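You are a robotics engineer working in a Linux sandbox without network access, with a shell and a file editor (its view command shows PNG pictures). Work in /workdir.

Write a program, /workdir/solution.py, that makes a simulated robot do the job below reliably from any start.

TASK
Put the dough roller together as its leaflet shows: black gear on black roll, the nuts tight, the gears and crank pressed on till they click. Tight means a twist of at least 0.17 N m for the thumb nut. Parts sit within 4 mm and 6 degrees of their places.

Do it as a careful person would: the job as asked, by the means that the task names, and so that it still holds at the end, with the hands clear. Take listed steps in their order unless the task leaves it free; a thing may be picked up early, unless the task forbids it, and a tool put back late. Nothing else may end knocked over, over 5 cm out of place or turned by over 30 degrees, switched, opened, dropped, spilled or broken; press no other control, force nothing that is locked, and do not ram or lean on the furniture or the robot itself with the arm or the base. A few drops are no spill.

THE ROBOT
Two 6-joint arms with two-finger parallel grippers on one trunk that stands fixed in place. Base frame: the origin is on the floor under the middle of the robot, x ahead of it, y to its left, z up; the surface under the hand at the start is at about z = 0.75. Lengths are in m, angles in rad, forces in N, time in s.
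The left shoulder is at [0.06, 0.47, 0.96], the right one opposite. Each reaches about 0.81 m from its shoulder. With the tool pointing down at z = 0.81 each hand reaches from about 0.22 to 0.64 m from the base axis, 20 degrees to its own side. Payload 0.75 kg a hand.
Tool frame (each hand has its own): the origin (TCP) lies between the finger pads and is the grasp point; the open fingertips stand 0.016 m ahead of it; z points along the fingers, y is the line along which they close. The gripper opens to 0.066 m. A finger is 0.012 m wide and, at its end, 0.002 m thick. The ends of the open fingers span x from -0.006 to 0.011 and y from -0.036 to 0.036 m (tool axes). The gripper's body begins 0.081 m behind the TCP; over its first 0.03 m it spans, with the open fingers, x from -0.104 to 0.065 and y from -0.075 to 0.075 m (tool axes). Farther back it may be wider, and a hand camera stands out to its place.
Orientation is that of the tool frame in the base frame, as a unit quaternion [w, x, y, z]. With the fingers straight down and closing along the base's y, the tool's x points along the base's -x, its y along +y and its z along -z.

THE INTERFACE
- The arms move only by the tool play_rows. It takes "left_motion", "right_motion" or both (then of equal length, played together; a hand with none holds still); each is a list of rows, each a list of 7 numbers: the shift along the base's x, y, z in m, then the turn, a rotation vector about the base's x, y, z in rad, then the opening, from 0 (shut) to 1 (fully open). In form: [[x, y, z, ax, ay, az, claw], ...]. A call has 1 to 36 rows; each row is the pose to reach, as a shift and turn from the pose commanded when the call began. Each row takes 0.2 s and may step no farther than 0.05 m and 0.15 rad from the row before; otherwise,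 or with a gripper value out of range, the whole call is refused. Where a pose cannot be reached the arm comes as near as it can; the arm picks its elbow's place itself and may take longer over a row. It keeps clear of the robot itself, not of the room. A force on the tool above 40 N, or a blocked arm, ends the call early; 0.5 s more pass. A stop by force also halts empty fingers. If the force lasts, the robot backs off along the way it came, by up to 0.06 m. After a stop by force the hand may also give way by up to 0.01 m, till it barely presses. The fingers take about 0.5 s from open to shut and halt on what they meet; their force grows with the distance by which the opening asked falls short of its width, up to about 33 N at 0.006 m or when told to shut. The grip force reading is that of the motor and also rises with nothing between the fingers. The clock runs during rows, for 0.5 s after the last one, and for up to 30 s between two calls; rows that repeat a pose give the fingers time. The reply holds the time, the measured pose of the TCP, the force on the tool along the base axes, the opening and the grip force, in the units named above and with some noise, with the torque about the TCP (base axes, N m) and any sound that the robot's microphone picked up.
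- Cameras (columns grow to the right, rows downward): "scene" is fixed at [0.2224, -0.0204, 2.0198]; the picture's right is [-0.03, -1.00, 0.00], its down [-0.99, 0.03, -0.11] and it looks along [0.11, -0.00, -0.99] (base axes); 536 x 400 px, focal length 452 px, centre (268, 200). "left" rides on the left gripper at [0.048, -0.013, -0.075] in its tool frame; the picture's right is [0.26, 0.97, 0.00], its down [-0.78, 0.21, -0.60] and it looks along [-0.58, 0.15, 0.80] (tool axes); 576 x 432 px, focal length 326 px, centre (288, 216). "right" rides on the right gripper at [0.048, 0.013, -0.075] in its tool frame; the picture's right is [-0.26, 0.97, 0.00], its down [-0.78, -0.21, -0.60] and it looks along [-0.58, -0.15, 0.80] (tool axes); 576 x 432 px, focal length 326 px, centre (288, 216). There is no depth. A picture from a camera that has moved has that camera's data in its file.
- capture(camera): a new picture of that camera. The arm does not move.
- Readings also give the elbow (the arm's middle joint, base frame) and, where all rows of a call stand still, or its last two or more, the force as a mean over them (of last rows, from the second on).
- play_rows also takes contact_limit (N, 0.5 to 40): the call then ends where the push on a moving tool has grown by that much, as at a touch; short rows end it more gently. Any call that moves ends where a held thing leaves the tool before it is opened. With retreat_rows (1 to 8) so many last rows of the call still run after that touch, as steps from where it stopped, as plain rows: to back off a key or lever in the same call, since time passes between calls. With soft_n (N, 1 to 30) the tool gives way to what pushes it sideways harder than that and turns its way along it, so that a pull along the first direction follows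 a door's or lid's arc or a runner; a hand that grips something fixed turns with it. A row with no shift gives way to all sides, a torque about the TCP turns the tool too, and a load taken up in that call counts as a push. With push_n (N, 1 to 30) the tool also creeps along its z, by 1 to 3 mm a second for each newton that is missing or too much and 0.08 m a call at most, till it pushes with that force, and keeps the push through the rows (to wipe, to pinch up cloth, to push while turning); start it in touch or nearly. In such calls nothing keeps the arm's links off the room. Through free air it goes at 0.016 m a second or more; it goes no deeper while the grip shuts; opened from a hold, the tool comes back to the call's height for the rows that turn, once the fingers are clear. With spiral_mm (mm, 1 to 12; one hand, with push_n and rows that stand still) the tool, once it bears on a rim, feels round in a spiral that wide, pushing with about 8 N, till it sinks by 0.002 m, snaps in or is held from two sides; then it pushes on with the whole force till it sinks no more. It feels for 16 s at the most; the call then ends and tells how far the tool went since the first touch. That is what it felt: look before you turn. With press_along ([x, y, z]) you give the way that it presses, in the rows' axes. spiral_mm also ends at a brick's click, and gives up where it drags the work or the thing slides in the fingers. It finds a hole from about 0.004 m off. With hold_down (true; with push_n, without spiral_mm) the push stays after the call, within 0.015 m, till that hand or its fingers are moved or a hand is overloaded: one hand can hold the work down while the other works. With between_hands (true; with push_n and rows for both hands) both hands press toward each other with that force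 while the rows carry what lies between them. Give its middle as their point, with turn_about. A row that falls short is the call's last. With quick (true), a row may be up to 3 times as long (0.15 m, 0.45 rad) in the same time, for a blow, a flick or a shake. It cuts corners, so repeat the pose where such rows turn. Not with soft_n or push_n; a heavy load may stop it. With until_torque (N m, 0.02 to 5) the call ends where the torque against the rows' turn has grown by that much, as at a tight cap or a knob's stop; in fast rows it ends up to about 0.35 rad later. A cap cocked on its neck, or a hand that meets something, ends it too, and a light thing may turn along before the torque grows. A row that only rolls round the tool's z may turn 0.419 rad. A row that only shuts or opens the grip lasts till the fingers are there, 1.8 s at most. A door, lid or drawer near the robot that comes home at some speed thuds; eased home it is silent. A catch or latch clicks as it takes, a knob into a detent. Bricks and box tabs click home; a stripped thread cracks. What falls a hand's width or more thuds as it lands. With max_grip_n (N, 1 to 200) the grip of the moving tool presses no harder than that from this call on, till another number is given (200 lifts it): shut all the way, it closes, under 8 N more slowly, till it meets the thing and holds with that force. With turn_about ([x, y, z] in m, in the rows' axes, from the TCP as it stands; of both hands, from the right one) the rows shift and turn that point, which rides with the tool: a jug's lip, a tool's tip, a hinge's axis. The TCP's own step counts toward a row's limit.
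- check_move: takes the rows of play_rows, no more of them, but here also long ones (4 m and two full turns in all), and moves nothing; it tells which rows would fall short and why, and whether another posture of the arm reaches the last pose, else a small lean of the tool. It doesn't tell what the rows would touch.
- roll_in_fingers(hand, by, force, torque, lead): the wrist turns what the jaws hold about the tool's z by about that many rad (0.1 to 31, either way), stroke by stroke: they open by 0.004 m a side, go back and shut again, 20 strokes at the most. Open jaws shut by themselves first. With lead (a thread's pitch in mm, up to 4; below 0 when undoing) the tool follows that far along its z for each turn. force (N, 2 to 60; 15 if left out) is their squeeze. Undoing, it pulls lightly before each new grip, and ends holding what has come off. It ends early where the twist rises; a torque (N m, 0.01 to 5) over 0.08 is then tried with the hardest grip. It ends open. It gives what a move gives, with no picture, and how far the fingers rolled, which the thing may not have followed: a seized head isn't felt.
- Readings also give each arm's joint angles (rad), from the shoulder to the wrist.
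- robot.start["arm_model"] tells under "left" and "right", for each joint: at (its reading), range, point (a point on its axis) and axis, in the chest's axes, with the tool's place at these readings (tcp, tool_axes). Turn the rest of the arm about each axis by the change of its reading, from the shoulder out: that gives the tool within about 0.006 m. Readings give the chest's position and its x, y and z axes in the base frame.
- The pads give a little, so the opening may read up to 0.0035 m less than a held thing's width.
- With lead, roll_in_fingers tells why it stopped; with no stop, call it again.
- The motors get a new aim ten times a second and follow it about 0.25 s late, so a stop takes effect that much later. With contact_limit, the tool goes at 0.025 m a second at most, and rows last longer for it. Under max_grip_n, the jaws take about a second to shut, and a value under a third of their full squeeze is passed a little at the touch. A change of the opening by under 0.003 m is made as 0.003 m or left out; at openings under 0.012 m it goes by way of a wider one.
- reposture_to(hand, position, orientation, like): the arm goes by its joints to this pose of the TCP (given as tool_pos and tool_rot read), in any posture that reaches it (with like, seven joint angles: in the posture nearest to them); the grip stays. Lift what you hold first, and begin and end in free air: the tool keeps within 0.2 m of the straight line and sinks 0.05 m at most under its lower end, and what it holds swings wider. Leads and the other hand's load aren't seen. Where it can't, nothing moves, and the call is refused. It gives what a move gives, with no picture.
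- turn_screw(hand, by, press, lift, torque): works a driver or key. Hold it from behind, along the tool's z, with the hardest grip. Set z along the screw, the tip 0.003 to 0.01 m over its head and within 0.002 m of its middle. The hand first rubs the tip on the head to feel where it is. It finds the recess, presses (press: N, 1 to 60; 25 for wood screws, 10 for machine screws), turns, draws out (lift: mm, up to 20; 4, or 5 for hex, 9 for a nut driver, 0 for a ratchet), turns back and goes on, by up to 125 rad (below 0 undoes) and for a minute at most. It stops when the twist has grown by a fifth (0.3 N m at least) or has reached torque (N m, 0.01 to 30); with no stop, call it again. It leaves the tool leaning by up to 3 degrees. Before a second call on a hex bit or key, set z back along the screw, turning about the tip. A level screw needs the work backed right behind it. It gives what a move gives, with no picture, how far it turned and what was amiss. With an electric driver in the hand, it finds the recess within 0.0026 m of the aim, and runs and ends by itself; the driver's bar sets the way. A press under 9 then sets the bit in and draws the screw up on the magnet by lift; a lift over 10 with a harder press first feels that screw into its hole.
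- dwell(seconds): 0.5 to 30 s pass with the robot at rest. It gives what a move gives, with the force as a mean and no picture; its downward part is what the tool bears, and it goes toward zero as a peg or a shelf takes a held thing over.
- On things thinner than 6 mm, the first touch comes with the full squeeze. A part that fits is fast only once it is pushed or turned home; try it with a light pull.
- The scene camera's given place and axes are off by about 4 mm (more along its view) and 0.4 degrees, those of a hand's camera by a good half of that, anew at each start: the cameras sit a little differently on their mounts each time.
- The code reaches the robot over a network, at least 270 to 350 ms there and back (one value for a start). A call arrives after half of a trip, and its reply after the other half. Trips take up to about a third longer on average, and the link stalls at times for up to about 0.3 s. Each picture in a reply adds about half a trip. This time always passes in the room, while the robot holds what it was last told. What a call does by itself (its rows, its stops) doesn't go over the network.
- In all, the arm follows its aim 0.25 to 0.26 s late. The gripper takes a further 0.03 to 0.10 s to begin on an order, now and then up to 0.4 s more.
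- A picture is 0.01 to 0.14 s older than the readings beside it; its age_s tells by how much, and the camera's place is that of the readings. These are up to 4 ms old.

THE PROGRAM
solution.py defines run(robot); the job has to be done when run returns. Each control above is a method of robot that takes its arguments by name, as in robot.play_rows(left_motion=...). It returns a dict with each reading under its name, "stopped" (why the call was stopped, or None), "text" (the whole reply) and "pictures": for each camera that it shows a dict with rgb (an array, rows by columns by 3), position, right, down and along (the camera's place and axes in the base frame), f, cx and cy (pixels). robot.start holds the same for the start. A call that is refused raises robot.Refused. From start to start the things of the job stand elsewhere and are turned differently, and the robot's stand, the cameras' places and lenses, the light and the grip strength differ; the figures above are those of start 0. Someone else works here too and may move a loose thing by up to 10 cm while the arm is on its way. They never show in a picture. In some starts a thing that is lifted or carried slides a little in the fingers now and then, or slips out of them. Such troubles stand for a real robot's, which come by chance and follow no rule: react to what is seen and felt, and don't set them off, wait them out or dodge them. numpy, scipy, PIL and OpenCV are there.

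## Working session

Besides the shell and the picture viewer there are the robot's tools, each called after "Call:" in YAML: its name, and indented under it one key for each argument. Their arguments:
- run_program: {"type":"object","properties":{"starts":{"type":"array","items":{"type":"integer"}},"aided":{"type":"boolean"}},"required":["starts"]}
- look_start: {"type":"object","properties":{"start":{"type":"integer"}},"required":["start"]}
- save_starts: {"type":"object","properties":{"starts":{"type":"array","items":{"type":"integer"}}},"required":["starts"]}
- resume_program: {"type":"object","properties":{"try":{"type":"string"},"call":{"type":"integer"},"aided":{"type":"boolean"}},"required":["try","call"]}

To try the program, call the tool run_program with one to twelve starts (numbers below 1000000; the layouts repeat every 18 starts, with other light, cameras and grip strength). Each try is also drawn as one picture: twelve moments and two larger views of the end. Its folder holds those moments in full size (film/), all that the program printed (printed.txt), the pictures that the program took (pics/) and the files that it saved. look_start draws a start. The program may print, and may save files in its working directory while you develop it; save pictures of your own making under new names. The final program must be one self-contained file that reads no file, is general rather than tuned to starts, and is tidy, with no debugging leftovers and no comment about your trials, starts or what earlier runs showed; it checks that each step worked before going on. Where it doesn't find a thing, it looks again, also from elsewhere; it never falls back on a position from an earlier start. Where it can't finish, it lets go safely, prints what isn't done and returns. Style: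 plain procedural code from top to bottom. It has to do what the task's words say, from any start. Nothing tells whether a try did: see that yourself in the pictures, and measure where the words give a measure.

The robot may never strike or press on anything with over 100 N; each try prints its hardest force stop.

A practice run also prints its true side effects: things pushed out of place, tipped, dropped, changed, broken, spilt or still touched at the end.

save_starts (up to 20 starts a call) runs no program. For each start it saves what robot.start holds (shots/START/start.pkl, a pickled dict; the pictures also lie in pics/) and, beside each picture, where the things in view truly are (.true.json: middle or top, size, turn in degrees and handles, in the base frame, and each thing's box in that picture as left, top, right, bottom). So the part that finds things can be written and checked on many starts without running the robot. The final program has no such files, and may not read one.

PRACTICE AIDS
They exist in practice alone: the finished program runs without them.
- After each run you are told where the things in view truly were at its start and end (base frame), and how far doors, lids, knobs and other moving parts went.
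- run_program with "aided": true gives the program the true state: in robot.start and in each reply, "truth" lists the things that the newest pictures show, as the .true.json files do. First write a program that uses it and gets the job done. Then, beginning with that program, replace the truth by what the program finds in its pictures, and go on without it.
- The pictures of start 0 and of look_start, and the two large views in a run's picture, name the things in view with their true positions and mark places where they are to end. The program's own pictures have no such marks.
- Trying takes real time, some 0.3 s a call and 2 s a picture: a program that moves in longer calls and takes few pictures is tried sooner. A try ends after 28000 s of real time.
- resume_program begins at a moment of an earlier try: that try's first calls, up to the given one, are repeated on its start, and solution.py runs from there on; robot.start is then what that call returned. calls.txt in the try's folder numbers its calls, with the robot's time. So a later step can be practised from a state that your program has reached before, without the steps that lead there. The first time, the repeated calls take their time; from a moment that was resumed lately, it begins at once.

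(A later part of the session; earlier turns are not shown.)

View /workdir/pics/m.png

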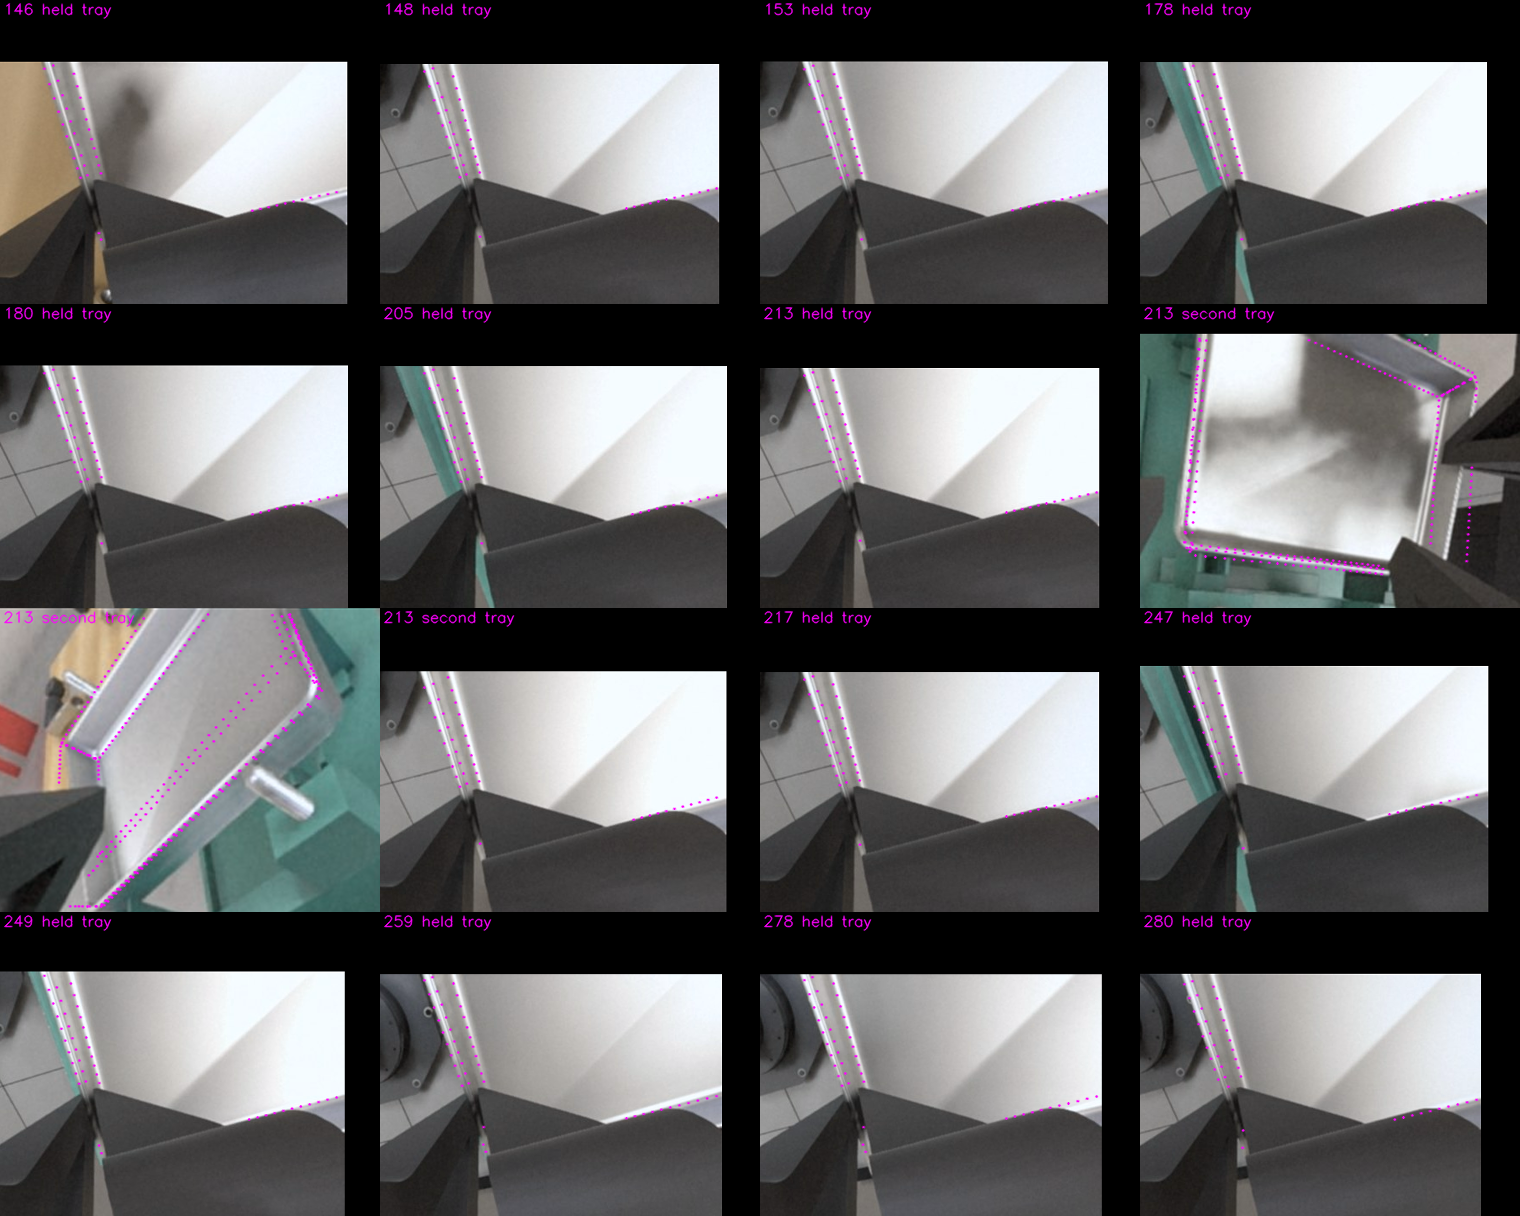

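```bash
cd /workdir && wc -l src/*.py && cat src/10_geom.py src/20_parts.py src/60_moving.py
```

```text
   174 src/10_geom.py
    96 src/20_parts.py
   117 src/30_kinematics.py
   335 src/40_vision.py
    79 src/45_calibration.py
   236 src/50_finding.py
   134 src/55_clearance.py
   219 src/60_moving.py
   185 src/65_survey.py
    86 src/70_grasps.py
   167 src/72_planning.py
   228 src/75_handling.py
   291 src/80_fitting.py
   140 src/85_frame.py
   152 src/90_job.py
  2639 total
import numpy as np
import cv2
from scipy.spatial import cKDTree
from scipy.spatial.transform import Rotation

MM = 0.001
EX, EY, EZ = np.eye(3)


# ---------------------------------------------------------------- poses (4 x 4 matrices)

def turn(vector):
    return cv2.Rodrigues(np.array(vector, float))[0]


def turn_vector(R):
    return Rotation.from_matrix(R).as_rotvec()


def pose(p=(0, 0, 0), R=np.eye(3)):
    T = np.eye(4)
    T[:3, :3], T[:3, 3] = R, p
    return T


def inv(T):
    return pose(-T[:3, :3].T @ T[:3, 3], T[:3, :3].T)


def apply(T, points):
    return np.asarray(points) @ T[:3, :3].T + T[:3, 3]


def shifted(T, shift):
    return pose(T[:3, 3] + shift, T[:3, :3])


def nudged(T, step, about=None):
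    """T shifted by step[:3] and turned by step[3:] (base axes) about a point, by default its origin."""
    about = T[:3, 3] if about is None else about
    R = turn(step[3:])
    return pose(about + step[:3] + R @ (T[:3, 3] - about), R @ T[:3, :3])


def difference(A, B):
    """The step that nudges B into A."""
    return np.r_[A[:3, 3] - B[:3, 3], turn_vector(A[:3, :3] @ B[:3, :3].T)]


def norm(v):
    return np.linalg.norm(v, axis=-1)


def unit(v):
    v = np.asarray(v, float)
    return v / np.maximum(norm(v), 1e-12)[..., None]


# ---------------------------------------------------------------- shapes: unions of convex solids, drawn in mm

def prism(axis, outline, start, end, end_outline=None):
    """A convex outline, given in the two other coordinates, drawn out along an axis."""
    ends = (outline, start), (outline if end_outline is None else end_outline, end)
    return np.array([np.insert(np.array(o, float), axis, level, axis=1) for o, level in ends]) * MM


def box(x0, x1, y0, y1, z0, z1):
    return prism(2, [(x0, y0), (x1, y0), (x1, y1), (x0, y1)], z0, z1)


def circle(radius, centre=(0, 0), sides=24):
    a = (np.arange(sides) + 0.5) * 2 * np.pi / sides
    return np.c_[np.cos(a), np.sin(a)] * radius * (1 + (np.pi / sides) ** 2 / 3) + centre


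def rod(axis, radius, start, end, centre=(0, 0), end_radius=None, sides=24):
    return prism(axis, circle(radius, centre, sides), start, end, circle(end_radius or radius, centre, sides))


def mirrored(solids, *axes):
    for axis in axes:
        solids = solids + [s * (1 - 2 * np.eye(3)[axis]) for s in solids]
    return solids


def faces_of(solid):
    """Outward planes (normal, offset) of a solid: its sides, then its two ends."""
    A, B = solid
    normals = np.cross(np.roll(A, -1, 0) - A + np.roll(B, -1, 0) - B, B - A)
    ends = [np.cross(E - E.mean(0), np.roll(E, -1, 0) - E.mean(0)).sum(0) for E in solid]
    normals, points = unit(np.vstack([normals * 1e6, np.array(ends) * 1e6])), np.vstack([A, A[0], B[0]])
    normals *= np.sign(np.sum(normals * (points - solid.mean((0, 1))), 1))[:, None]
    return np.c_[normals, np.sum(normals * points, 1)]


def depth_outside(shape, points):
    """About how far points (in the shape's own axes) lie outside it; negative inside."""
    heights = points @ shape['planes'][:, :3].T - shape['planes'][:, 3]
    return np.maximum.reduceat(heights, shape['starts'], axis=1).min(1)


def make_shape(solids, spacing, holes=(), colours='steel'):
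    """Planes, visible edge samples and surface samples of a union of solids.

    holes are (axis, radius, level, centre, facing): round openings that only show as outlines."""
    faces = [faces_of(s) for s in solids]
    colours = [colours] * len(solids) if isinstance(colours, str) else colours
    shape = dict(solids=solids, planes=np.vstack(faces), starts=np.cumsum([0] + [len(f) for f in faces[:-1]]))
    edges, skin = [], []
    for index, (solid, planes) in enumerate(zip(solids, faces)):
        n, corners = solid.shape[1], solid.reshape(-1, 3)
        for i in range(n):
            j = (i + 1) % n
            for a, b, f, g in ((i, j, i, n), (n + i, n + j, i, n + 1), (j, n + j, i, j)):
                length = norm(corners[b] - corners[a]) / (spacing * MM)
                count = int(length + (i * 0.618) % 1)
                for t in (np.arange(count) + 0.5) / max(count, 1):
                    edges.append(np.r_[corners[a] + t * (corners[b] - corners[a]), unit(corners[b] - corners[a]),
                                       planes[f, :3], planes[g, :3], index, a, b, t])
            skin += [np.r_[p, planes[i, :3], index] for p in spread(corners[[i, j, n + j, n + i]], spacing)]
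        for end in (0, 1):
            skin += [np.r_[p, planes[n + end, :3], index] for p in spread(solid[end], spacing)]
    edges, skin = np.array(edges), np.array(skin)
    u = edges[:, 6:9]
    v = np.cross(edges[:, 3:6], u)
    around = [edges[:, :3] + 0.3 * MM * (np.cos(a) * u + np.sin(a) * v) for a in (np.arange(24) + 0.3) * np.pi / 12]
    filled = np.sum([depth_outside(shape, p) < 0 for p in around], 0)
    smooth = np.sum(edges[:, 6:9] * edges[:, 9:12], 1) > 0.85
    keep = np.where(smooth, filled <= 12, (filled != 12) & (filled < 23))
    edges = np.c_[edges, np.where(smooth, 0, np.where(filled < 12, 1, 2))][keep]
    for axis, radius, level, centre, facing in holes:
        rim = rod(axis, radius, level, level, centre, sides=max(10, int(9 * radius / spacing)))[0]
        for p, t in zip(rim, unit(np.roll(rim, -1, 0) - np.roll(rim, 1, 0))):
            edges = np.vstack([edges, np.r_[p, t, np.tile(np.eye(3)[axis] * facing, 2), -1, 0, 0, 0, 1]])
    skin = skin[depth_outside(shape, skin[:, :3] + 0.2 * MM * skin[:, 3:6]) > 0]
    corners = np.vstack([s.reshape(-1, 3) for s in solids])
    shape.update(edge=edges[:, :3], tangent=edges[:, 3:6], sides=edges[:, 6:12].reshape(-1, 2, 3), kind=edges[:, 16],
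                 source=edges[:, 12:16], skin=skin[:, :3], normal=skin[:, 3:6], corners=corners,
                 colour=np.array(colours)[skin[:, 6].astype(int)], middle=(corners.min(0) + corners.max(0)) / 2)
    shape['radius'] = norm(corners - shape['middle']).max()
    return shape


def spread(polygon, spacing):
    """Evenly spread points in a convex polygon."""
    a, b, c = polygon[0], polygon[1:-1], polygon[2:]
    areas = np.cumsum(norm(np.cross(b - a, c - a))) / 2
    count = int(areas[-1] / (1.5 * spacing * MM) ** 2 + (polygon.sum() * 7919) % 1)
    k = np.arange(count) + 0.5
    share = k / max(count, 1) * areas[-1]
    which = np.searchsorted(areas, share)
    before = np.r_[0, areas][which]
    r, s = np.sqrt((k * 0.618034) % 1)[:, None], ((share - before) / (areas[which] - before + 1e-15))[:, None]
    return a + r * ((1 - s) * b[which] + s * c[which] - a)


def hidden(shape, points, eye):
    """Whether the shape stands between each point and the eye (all in the shape's own axes)."""
    normals = shape['planes'][:, :3].T.astype(np.float32)
    rays = (eye - points).astype(np.float32) @ normals
    room = shape['planes'][:, 3].astype(np.float32) - 0.2 * MM - points.astype(np.float32) @ normals
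    t = room / np.where(np.abs(rays) < 1e-9, 1e-9, rays)
    enter = np.maximum.reduceat(np.where(rays < -1e-9, t, 0), shape['starts'], axis=1)
    leave = np.minimum.reduceat(np.where(rays >= -1e-9, t, 1), shape['starts'], axis=1)
    return (np.maximum(enter, 0) < np.minimum(leave, 1)).any(1)


def visible_edges(shape, eye):
    """Indices of the edge samples seen from the eye, and which of them lie on an outline."""
    facing = np.einsum('nkj,nj->nk', shape['sides'], unit(eye - shape['edge'])) > 0
    outline = (facing[:, 0] != facing[:, 1]) & (shape['kind'] < 2)
    index = np.flatnonzero(outline | ((shape['kind'] > 0) & facing.any(1)))
    index = index[~hidden(shape, shape['edge'][index], eye)]
    return index, outline[index]


# ---------------------------------------------------------------- what the things look like
# All parts are drawn in the frame's axes: x along the rolls toward the gears, y toward the idler roll, z up.

TABLE_Z = 0.75
BOARD_Z = 0.758
KINDS = {}
TABLE = dict(near=0.2, right=-0.56, depth=0.8, length=1.2)


def define(name, solids, colours, spacing, holes=(), rests=(EZ,), tilts=(), yaw_step=10, round_about=None, twofold=False):
    """rests: which way is up when the thing lies still; tilts: by how many degrees it may lean from there."""
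    KINDS[name] = dict(make_shape(solids, spacing, holes, colours), name=name, rests=unit(rests), tilts=tilts,
                       yaw_step=yaw_step, round_about=round_about, twofold=twofold, probes={},
                       tint=colours if isinstance(colours, str) else colours[0])


def define_frame():
    teal = [box(-125, 125, -75, 75, 0.5, 11.5), box(116.2, 119.3, -30, 30, 12, 18),
            prism(0, [(-35, 12), (35, 12), (35, 19), (32.4, 26), (-32.4, 26), (-35, 19)], 86.7, 111)]
    teal += mirrored([box(62.2, 78, -55, 55, 12, 66), box(49, 52.6, -50, 50, 12, 16)], 0)
    teal += mirrored([box(-40, 40, 63.4, 67, 12, 15), box(-108, -78, 34, 39, 12, 24)], 1)
    teal += mirrored([prism(0, [(30.2, 66), (55, 66), (55, 92), (31.9, 92), (30.2, 90.3)], 62.2, 78),
                      box(56, 62.2, 40.2, 52.1, 56.4, 86), box(49.3, 56, 43.7, 48.5, 56.4, 60.5),
                      prism(0, [(40.2, 56.4), (43.7, 56.4), (43.7, 85), (41.7, 88), (40.2, 88)], 49.3, 56),
                      prism(0, [(52.1, 56.4), (48.5, 56.4), (48.5, 85), (50.6, 88), (52.1, 88)], 49.3, 56)], 0, 1)
    studs = mirrored([rod(2, 3, 92, 113.7, (70.1, 44.1), sides=12)], 0, 1)
    define('frame', teal + studs, ['teal'] * len(teal) + ['steel'] * 4, 3.5, yaw_step=4)


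def define_parts():
    def ring(inset):
        return np.array([(1, -1), (1, 1), (-1, 1), (-1, -1)]) * (47 - inset, 62 - inset)
    walls = [prism(2, np.vstack([ring(3.8)[[k - 1, k]], ring(4.6)[[k, k - 1]]]), 1, 17, np.vstack([ring(0.8)[[k - 1, k]], ring(1.6)[[k, k - 1]]]))
             for k in range(4)]
    rims = mirrored([rod(0, 1, -45, 45, (61, 17), sides=12)], 1) + mirrored([rod(1, 1, -60, 60, (46, 17), sides=12)], 0)
    define('tray', [prism(2, ring(3.8), 0, 1)] + walls + rims, 'steel', 3, tilts=(8, 16), yaw_step=6, twofold=True)

    lugs = [prism(0, [(-10.1, 13), (10.1, 13), (10.1, 24.7), (8.8, 26), (-8.8, 26), (-10.1, 24.7)], -11.5, 11.5)]
    lugs += mirrored([prism(0, [(21, 13), (29.6, 13), (29.6, 26), (22.3, 26), (21, 24.7)], -11.5, 11.5)], 1)
    define('block', [box(-11.5, 11.5, -29.6, 29.6, 0, 13)] + lugs + mirrored([box(8.6, 11.5, 29.6, 35, 0, 26)], 0, 1),
           'yellow', 1.5, rests=(EZ, EX, -EZ), tilts=(13, 26), twofold=True)

    for name, colour, end in (('drive roll', 'steel', 137.5), ('idler roll', 'black', 109.5)):
        define(name, [rod(0, 15, -56, 56), rod(0, 5, -81.7, end - 1.3), rod(0, 7.3, 84.5, 87), rod(0, 5, end - 1.3, end, end_radius=3.7),
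                      rod(0, 5, -81.7, -83, end_radius=3.7)], [colour] + ['steel'] * 4, 2.5, tilts=(8,), yaw_step=4, round_about=EX)

    define('bar', [box(-8, 8, -55, 55, 0, 8), box(-6, 6, -20, 20, 8, 20)], 'teal', 1.5, rests=(EZ, EX, -EZ), tilts=(10, 20),
           holes=[(2, 3.5, z, (0, y), facing) for y in (-44.1, 44.1) for z, facing in ((0, -1), (8, 1))], yaw_step=7.5, twofold=True)

    define('nut', [rod(2, 11.9, 5, 17, sides=8), rod(2, 8, 0, 5)], 'black', 1, holes=[(2, 3.3, 17, (0, 0), 1), (2, 3.3, 0, (0, 0), -1)],
           rests=(EZ, EX, -EZ), tilts=(20, 40), yaw_step=15, round_about=EZ)

    for colour, radius in (('white', 17.45), ('black', 17.2)):
        define(colour + ' gear', [rod(0, radius, 0, 12), rod(0, radius - 6.95, 12, 24.2)], colour, 1.2, rests=(EZ, EX, -EX), tilts=(20,),
               holes=[(0, 5.2, 24.2, (0, 0), 1), (0, 5.2, 0, (0, 0), -1)], round_about=EX)

    cover = [box(-15.7, 15.7, -39, 39, 94, 96.5), box(-9, 11, -5.7, 5.7, 96.5, 113), box(13.2, 15.7, -36.5, -23.3, 0, 94),
             box(13.2, 15.7, -8.2, 36.5, 0, 94), box(13.2, 15.7, -23.3, -8.2, 79.5, 94)]
    define('cover', cover + mirrored([box(-15.7, 15.7, 36.5, 39, 0, 94)], 1), 'red', 2.5, rests=(EZ, EX, -EX, EY, -EY), tilts=(12,))

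    define('crank', [rod(0, 9.6, 10.5, 54, (0, -52)), rod(0, 9.9, 0, 20.5), box(5, 9.5, -7, 7, -58, 0)], ['black', 'steel', 'steel'], 1.5,
           holes=[(0, 5.2, 20.5, (0, 0), 1), (0, 5.2, 0, (0, 0), -1)], rests=(EY, -EY), tilts=(12, 24))

    plate = [box(-55, 55, -1.9, 1.9, 0, 28.6)]
    define('guard', plate + [box(-50, 50, -1.9, 1.9, 28.6, 52), box(-50, 50, -1.9, 26, 52, 56)], 'yellow', 2.5,
           rests=((0, -52, 24), EY, -EZ, EZ), tilts=(12, 24))

    slope = [(-25.2, 42.7), (31.3, 72.2)]
    rails = mirrored([prism(0, slope + [(31.3, 86.4), (-25.2, 56.9)], 50.2, 52.7)], 0)
    define('chute', plate + [box(-50, 50, -1.8, 1.8, 28.6, 56.5), prism(0, slope + [(31.3, 75.2), (-25.2, 45.7)], -50.2, 50.2)] + rails,
           'steel', 2.5, rests=((0, -72.2, 29.5), (0, 42.7, 23.4), (0, 29.5, -56.5), EZ), tilts=(12, 24))


def define_surroundings():
    racks = [box(x - 9, x + 9, y0, y1, 8, 31.6) for x in (-46.3, 45.7) for y0, y1 in ((10.7, 32.7), (37.7, 117.7), (122.7, 145.2))]
    racks += [box(x - 5.1, x + 5.1, y0, y1, 8, top) for x in (-97.2, 44.5) for y0, y1, top in
              ((-144.3, -131.5, 33.6), (-131.5, -119.7, 23.5), (-119.7, -69.5, 33.6), (-69.5, -57.7, 23.5), (-57.7, -44.9, 33.6))]
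    define('rack board', [box(-118.6, 118.6, -159, 159, 0, 8)] + racks, 'wood', 4, yaw_step=2)
    cradles = [box(x, x + 12, y, y + 4, 8, 20) for x in (69, 129) for y in (-27, 13)]
    define('gear board', [box(-169.2, 169.2, -164.1, 164.1, 0, 8)] + cradles, 'wood', 5, yaw_step=2)
    define('leaflet', [prism(0, [(0, 0), (175, 0), (151, 264.5)], -211.7, 211.7)], 'white', 8, yaw_step=2)


def define_fingers():
    def section(x0, x1, y0, y1):
        return [(x0, y0), (x1, y0), (x1, y1), (x0, y1)]
    tip, waist, root = section(-1.7, 8.1, 0, 1.64), section(-20.9, 16.9, 5.4, 24.3), section(-32, 28, 6, 30)
    define('finger', [prism(2, waist, -30, 16.6, tip), prism(2, root, -58, -30, waist)], 'black', 1.5)


define_frame()
define_parts()
define_surroundings()
define_fingers()


# ---------------------------------------------------------------- moving the arms
# The joints sag under load and stick within a band of friction. Each move aims past its goal by both, and ends with the
# aim back in the middle of the band, so that the arm stays put. What is still missing is learnt as it goes.

SAG = np.array([0, 3.5, 2.2, 12.6, 3.9, 3.4]) * 1e-3
BAND = np.array([2.6, 11, 4, 2.3, 2.6, 2.2]) * 1e-3
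BAND_PER_LOAD = np.array([0, 1.23, 0.72, 0.6, 1.5, 0]) * 1e-3
LINK = {}
SOUNDS = []


class Setback(Exception):
    """Something did not go as planned; the step is to be tried again."""


def call(control, **arguments):
    reply = getattr(LINK['robot'], control)(**arguments)
    take_readings(reply)
    SOUNDS.extend(line for line in reply['text'].split('heard:')[1:])
    return reply


def look(camera):
    return make_view(camera, LINK['robot'].capture(camera=camera)['pictures'][camera])


def tool_of(arm):
    return tool_pose(arm, arm['q'])


def resting_aim(arm, q):
    return q - SAG * gravity_load(arm, q) + arm['trim'].mean(0)


def reposture(arm, aim):
    """Sends the arm by its joints, which also makes its commanded pose known. Returns whether it agreed to go."""
    T = chain(arm, aim)[0]
    x, y, z, w = Rotation.from_matrix(T[:3, :3]).as_quat().tolist()
    try:
        reply = call('reposture_to', hand=arm['hand'], position=T[:3, 3].tolist(), orientation=[w, x, y, z], like=np.insert(aim, 2, 0).tolist())
    except LINK['robot'].Refused:
        return False
    arm['aim'] = None if reply['stopped'] else aim
    if reply['stopped']:
        raise Setback(f"stopped: {reply['stopped']}")
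    return True


def take_aim(arm):
    """Makes sure that the arm's commanded pose is known; failing all else, it is taken to be where the arm rests."""
    if arm['aim'] is None and not reposture(arm, resting_aim(arm, arm['q'])):
        arm['aim'] = resting_aim(arm, arm['q'])


def play(aims, **options):
    """Plays lists of joint aims, one list of equal length for each hand that is to move."""
    for hand in aims:
        take_aim(ARMS[hand])
    hands = list(aims)
    both = np.stack([np.vstack([ARMS[hand]['aim'], aims[hand]]) for hand in hands], 1)
    flanges = np.stack([chain(ARMS[hand], both[:, k])[0] for k, hand in enumerate(hands)], 1)
    rows = []
    for k in range(1, len(both)):
        steps = np.array([difference(a, b) for a, b in zip(flanges[k], flanges[k - 1])])
        pieces = int(max(norm(steps[:, :3]).max() / 0.045, norm(steps[:, 3:]).max() / 0.14)) + 1
        rows += list(np.linspace(both[k - 1], both[k], pieces + 1)[1:])
    for first in range(0, len(rows), 36):
        motions = {}
        for k, hand in enumerate(hands):
            arm, part = ARMS[hand], np.array(rows[first:first + 36])[:, k]
            origin = chain(arm, arm['aim'])[0]
            motions[hand + '_motion'] = [difference(T, origin).tolist() + [arm['claw']] for T in chain(arm, part)[0]]
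            arm['aim'] = part[-1]
        reply = call('play_rows', **motions, **options)
        if reply['stopped'] or 'short' in reply['text']:
            for hand in hands:
                ARMS[hand]['aim'] = None
            break
    return reply


def friction_band(arm, q):
    return BAND + BAND_PER_LOAD * np.abs(gravity_load(arm, q))


def aims_along(arm, qs, hold=2, rest=True):
    """The aims that take the joints through these angles, and the way that each joint goes last."""
    qs = np.reshape(qs, (-1, 6))
    steps = np.diff(np.vstack([arm['q'], qs]), axis=0)
    ways = np.clip(steps * np.sqrt(len(qs)) / 0.0008, -1, 1)
    band = friction_band(arm, qs) + (arm['trim'][1] - arm['trim'][0]) / 2
    aims = resting_aim(arm, qs) + 0.9 * ways * band
    return np.vstack([aims] + [aims[-1]] * hold + [resting_aim(arm, qs[-1])] * rest), ways[-1]


def follow(arm, qs, learning=0.0, hold=2, **options):
    """Moves through some postures, one a row."""
    aims, ways = aims_along(arm, qs, hold)
    reply = play({arm['hand']: aims}, **options)
    if reply['stopped']:
        raise Setback(f"stopped: {reply['stopped']}")
    missing = np.clip(np.reshape(qs, (-1, 6))[-1] - arm['q'], -0.008, 0.008)
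    arm['trim'] = np.clip(arm['trim'] + learning * missing * np.array([np.clip(-ways, 0, 1), np.clip(ways, 0, 1)]) ** 2, -0.02, 0.02)
    return reply


def nearest_posture(arm, tool, like):
    """The posture for a tool pose. A pose that lies just too far is reached with the tool leaning a little."""
    leaning = np.r_[0, 0, 0, unit(np.cross(tool[:3, 2], tool[:3, 3] - arm['shoulder']))]
    for lean in np.arange(0, 0.12, 0.004):
        options = postures(arm, nudged(tool, lean * leaning))[0]
        distances = np.where(options[:, 2] > 0.33, np.abs(options - like).max(1), 9)
        if distances.min() < 0.9:
            return options[distances.argmin()]
    raise Setback('out of reach')


def straight(arm, tool, step, start=None):
    """Postures along the straight way to a tool pose."""
    q = arm['q'] if start is None else start
    origin = tool_pose(arm, q)
    change, qs = difference(tool, origin), []
    count = int(max(norm(change[:3]), 0.15 * norm(change[3:])) / step) + 1
    for share in np.arange(1, count + 1) / count:
        q = nearest_posture(arm, nudged(origin, change * share), q)
        qs.append(q)
    return np.array(qs)


def miss(arm, tool):
    gap = difference(tool, tool_of(arm))
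    return max(norm(gap[:3]), 0.08 * norm(gap[3:]))


def glide(arm, tool, step=0.012, within=None):
    """Moves the tool straight through free air and, if asked, corrects till it is within so much of the pose."""
    follow(arm, straight(arm, tool, step), 0.3)
    for _ in range(4):
        if within is None or miss(arm, tool) < within:
            break
        follow(arm, straight(arm, tool, step), 0.5)


def line_up(arm, tool, point, way, size, within=0.4 * MM):
    """Corrects the tool's pose so that a point riding on it lies true across the way. The light joints, which step more
    finely than the shoulder and the elbow, do it alone where they can."""
    along = np.outer(way, way)
    weights = np.block([[np.eye(3) - 0.8 * along, 0 * along], [0 * along, size * (0.35 * np.eye(3) + 0.65 * along)]])
    for attempt in range(8):
        now = tool_of(arm)
        gap = weights @ lever(now[:3, 3], point) @ difference(tool, now)
        if norm(gap) < within * (1 + 0.1 * attempt):
            break
        for joints in ([0, 3, 4, 5], range(6)):
            J, step = (weights @ jacobian(arm, arm['q'], point))[:, joints], np.zeros(6)
            step[joints] = np.linalg.solve(J.T @ J + 1e-4 * np.eye(len(joints)), J.T @ gap)
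            if norm(gap - J @ step[joints]) < 0.8 * within:
                break
        follow(arm, arm['q'] + step, 0.4)
    note('  line_up', attempt, round(norm(gap) * 1000, 2))  #dev


def run_along(arm, corners):
    """Plays a way between postures in rows, with a gentle start and end. Returns whether the arm got there."""
    qs = np.vstack([joint_line(a, b, 0.02)[1:] for a, b in zip([arm['q']] + corners, corners)])
    tools = chain(arm, np.vstack([arm['q'], qs]))[0]
    lengths = np.maximum.reduce([norm(np.diff(tools[:, :3, 3], axis=0)) / 0.036, np.abs(np.diff(np.vstack([arm['q'], qs]), axis=0)).max(1) / 0.14,
                                 np.linalg.norm(np.diff(tools[:, :3, :3], axis=0), axis=(1, 2)) / 0.18])
    progress = np.cumsum(lengths / np.clip(np.minimum(np.cumsum(lengths), np.cumsum(lengths[::-1])[::-1]) / 2 + 0.3, 0, 1))
    qs = qs[np.unique(np.r_[np.searchsorted(progress, np.arange(1, progress[-1])), len(qs) - 1])]
    stretched = np.abs(qs[:, 4]) < 0.2
    for part in np.split(np.arange(len(qs)), np.flatnonzero(np.diff(stretched)) + 1):
        last = qs[min(part[-1] + stretched[part[0]], len(qs) - 1)]
        if not (stretched[part[0]] and reposture(arm, resting_aim(arm, last))):
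            follow(arm, np.vstack([qs[part[:-1]], last]), hold=1)
        if np.abs(arm['q'] - last).max() > 0.06:
            return False
    return True


def travel(arm, goal):
    """Takes the arm through free air to a posture: in rows or, where they fall short, by its joints."""
    arm['trim'] *= 0.7
    for in_rows in (True, False):
        corners = route(arm, goal, max(arm['width'], arm['claw'] * OPEN))
        if corners is None:
            raise Setback('no free way')
        if in_rows and run_along(arm, corners):
            return
    for a, b in zip([arm['q']] + corners, corners):
        if not all(reposture(arm, resting_aim(arm, q)) for q in joint_line(a, b, 0.5)[1:]):
            raise Setback('the arm finds no way')


def spin(arm, angle, **options):
    """Rolls the tool about its own z with the last joint alone."""
    take_aim(arm)
    axis = chain(arm, arm['aim'])[0][:3, 2]
    rows = [[0, 0, 0] + (axis * a).tolist() + [arm['claw']] for a in np.linspace(0, angle, int(abs(angle) / 0.41) + 2)[1:]]
    reply = call('play_rows', **{arm['hand'] + '_motion': rows}, **options)
    arm['aim'] = None if reply['stopped'] or 'short' in reply['text'] else arm['aim'] + np.eye(6)[5] * angle * arm['side']
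    return reply


def set_fingers(arm, width, rows=1, **options):
    arm['claw'] = float(np.clip(width / OPEN, 0, 1))
    take_aim(arm)
    return play({arm['hand']: [arm['aim']] * rows}, **options)


def parking_posture(arm):
    return postures(arm, pose((0.24, -0.44 * arm['side'], 1.1), np.diag([-1.0, 1, -1])))[0, 0]


def park(arm):
    if not arm['held'] and np.abs(arm['q'] - parking_posture(arm)).max() > 0.2:
        travel(arm, parking_posture(arm))
```

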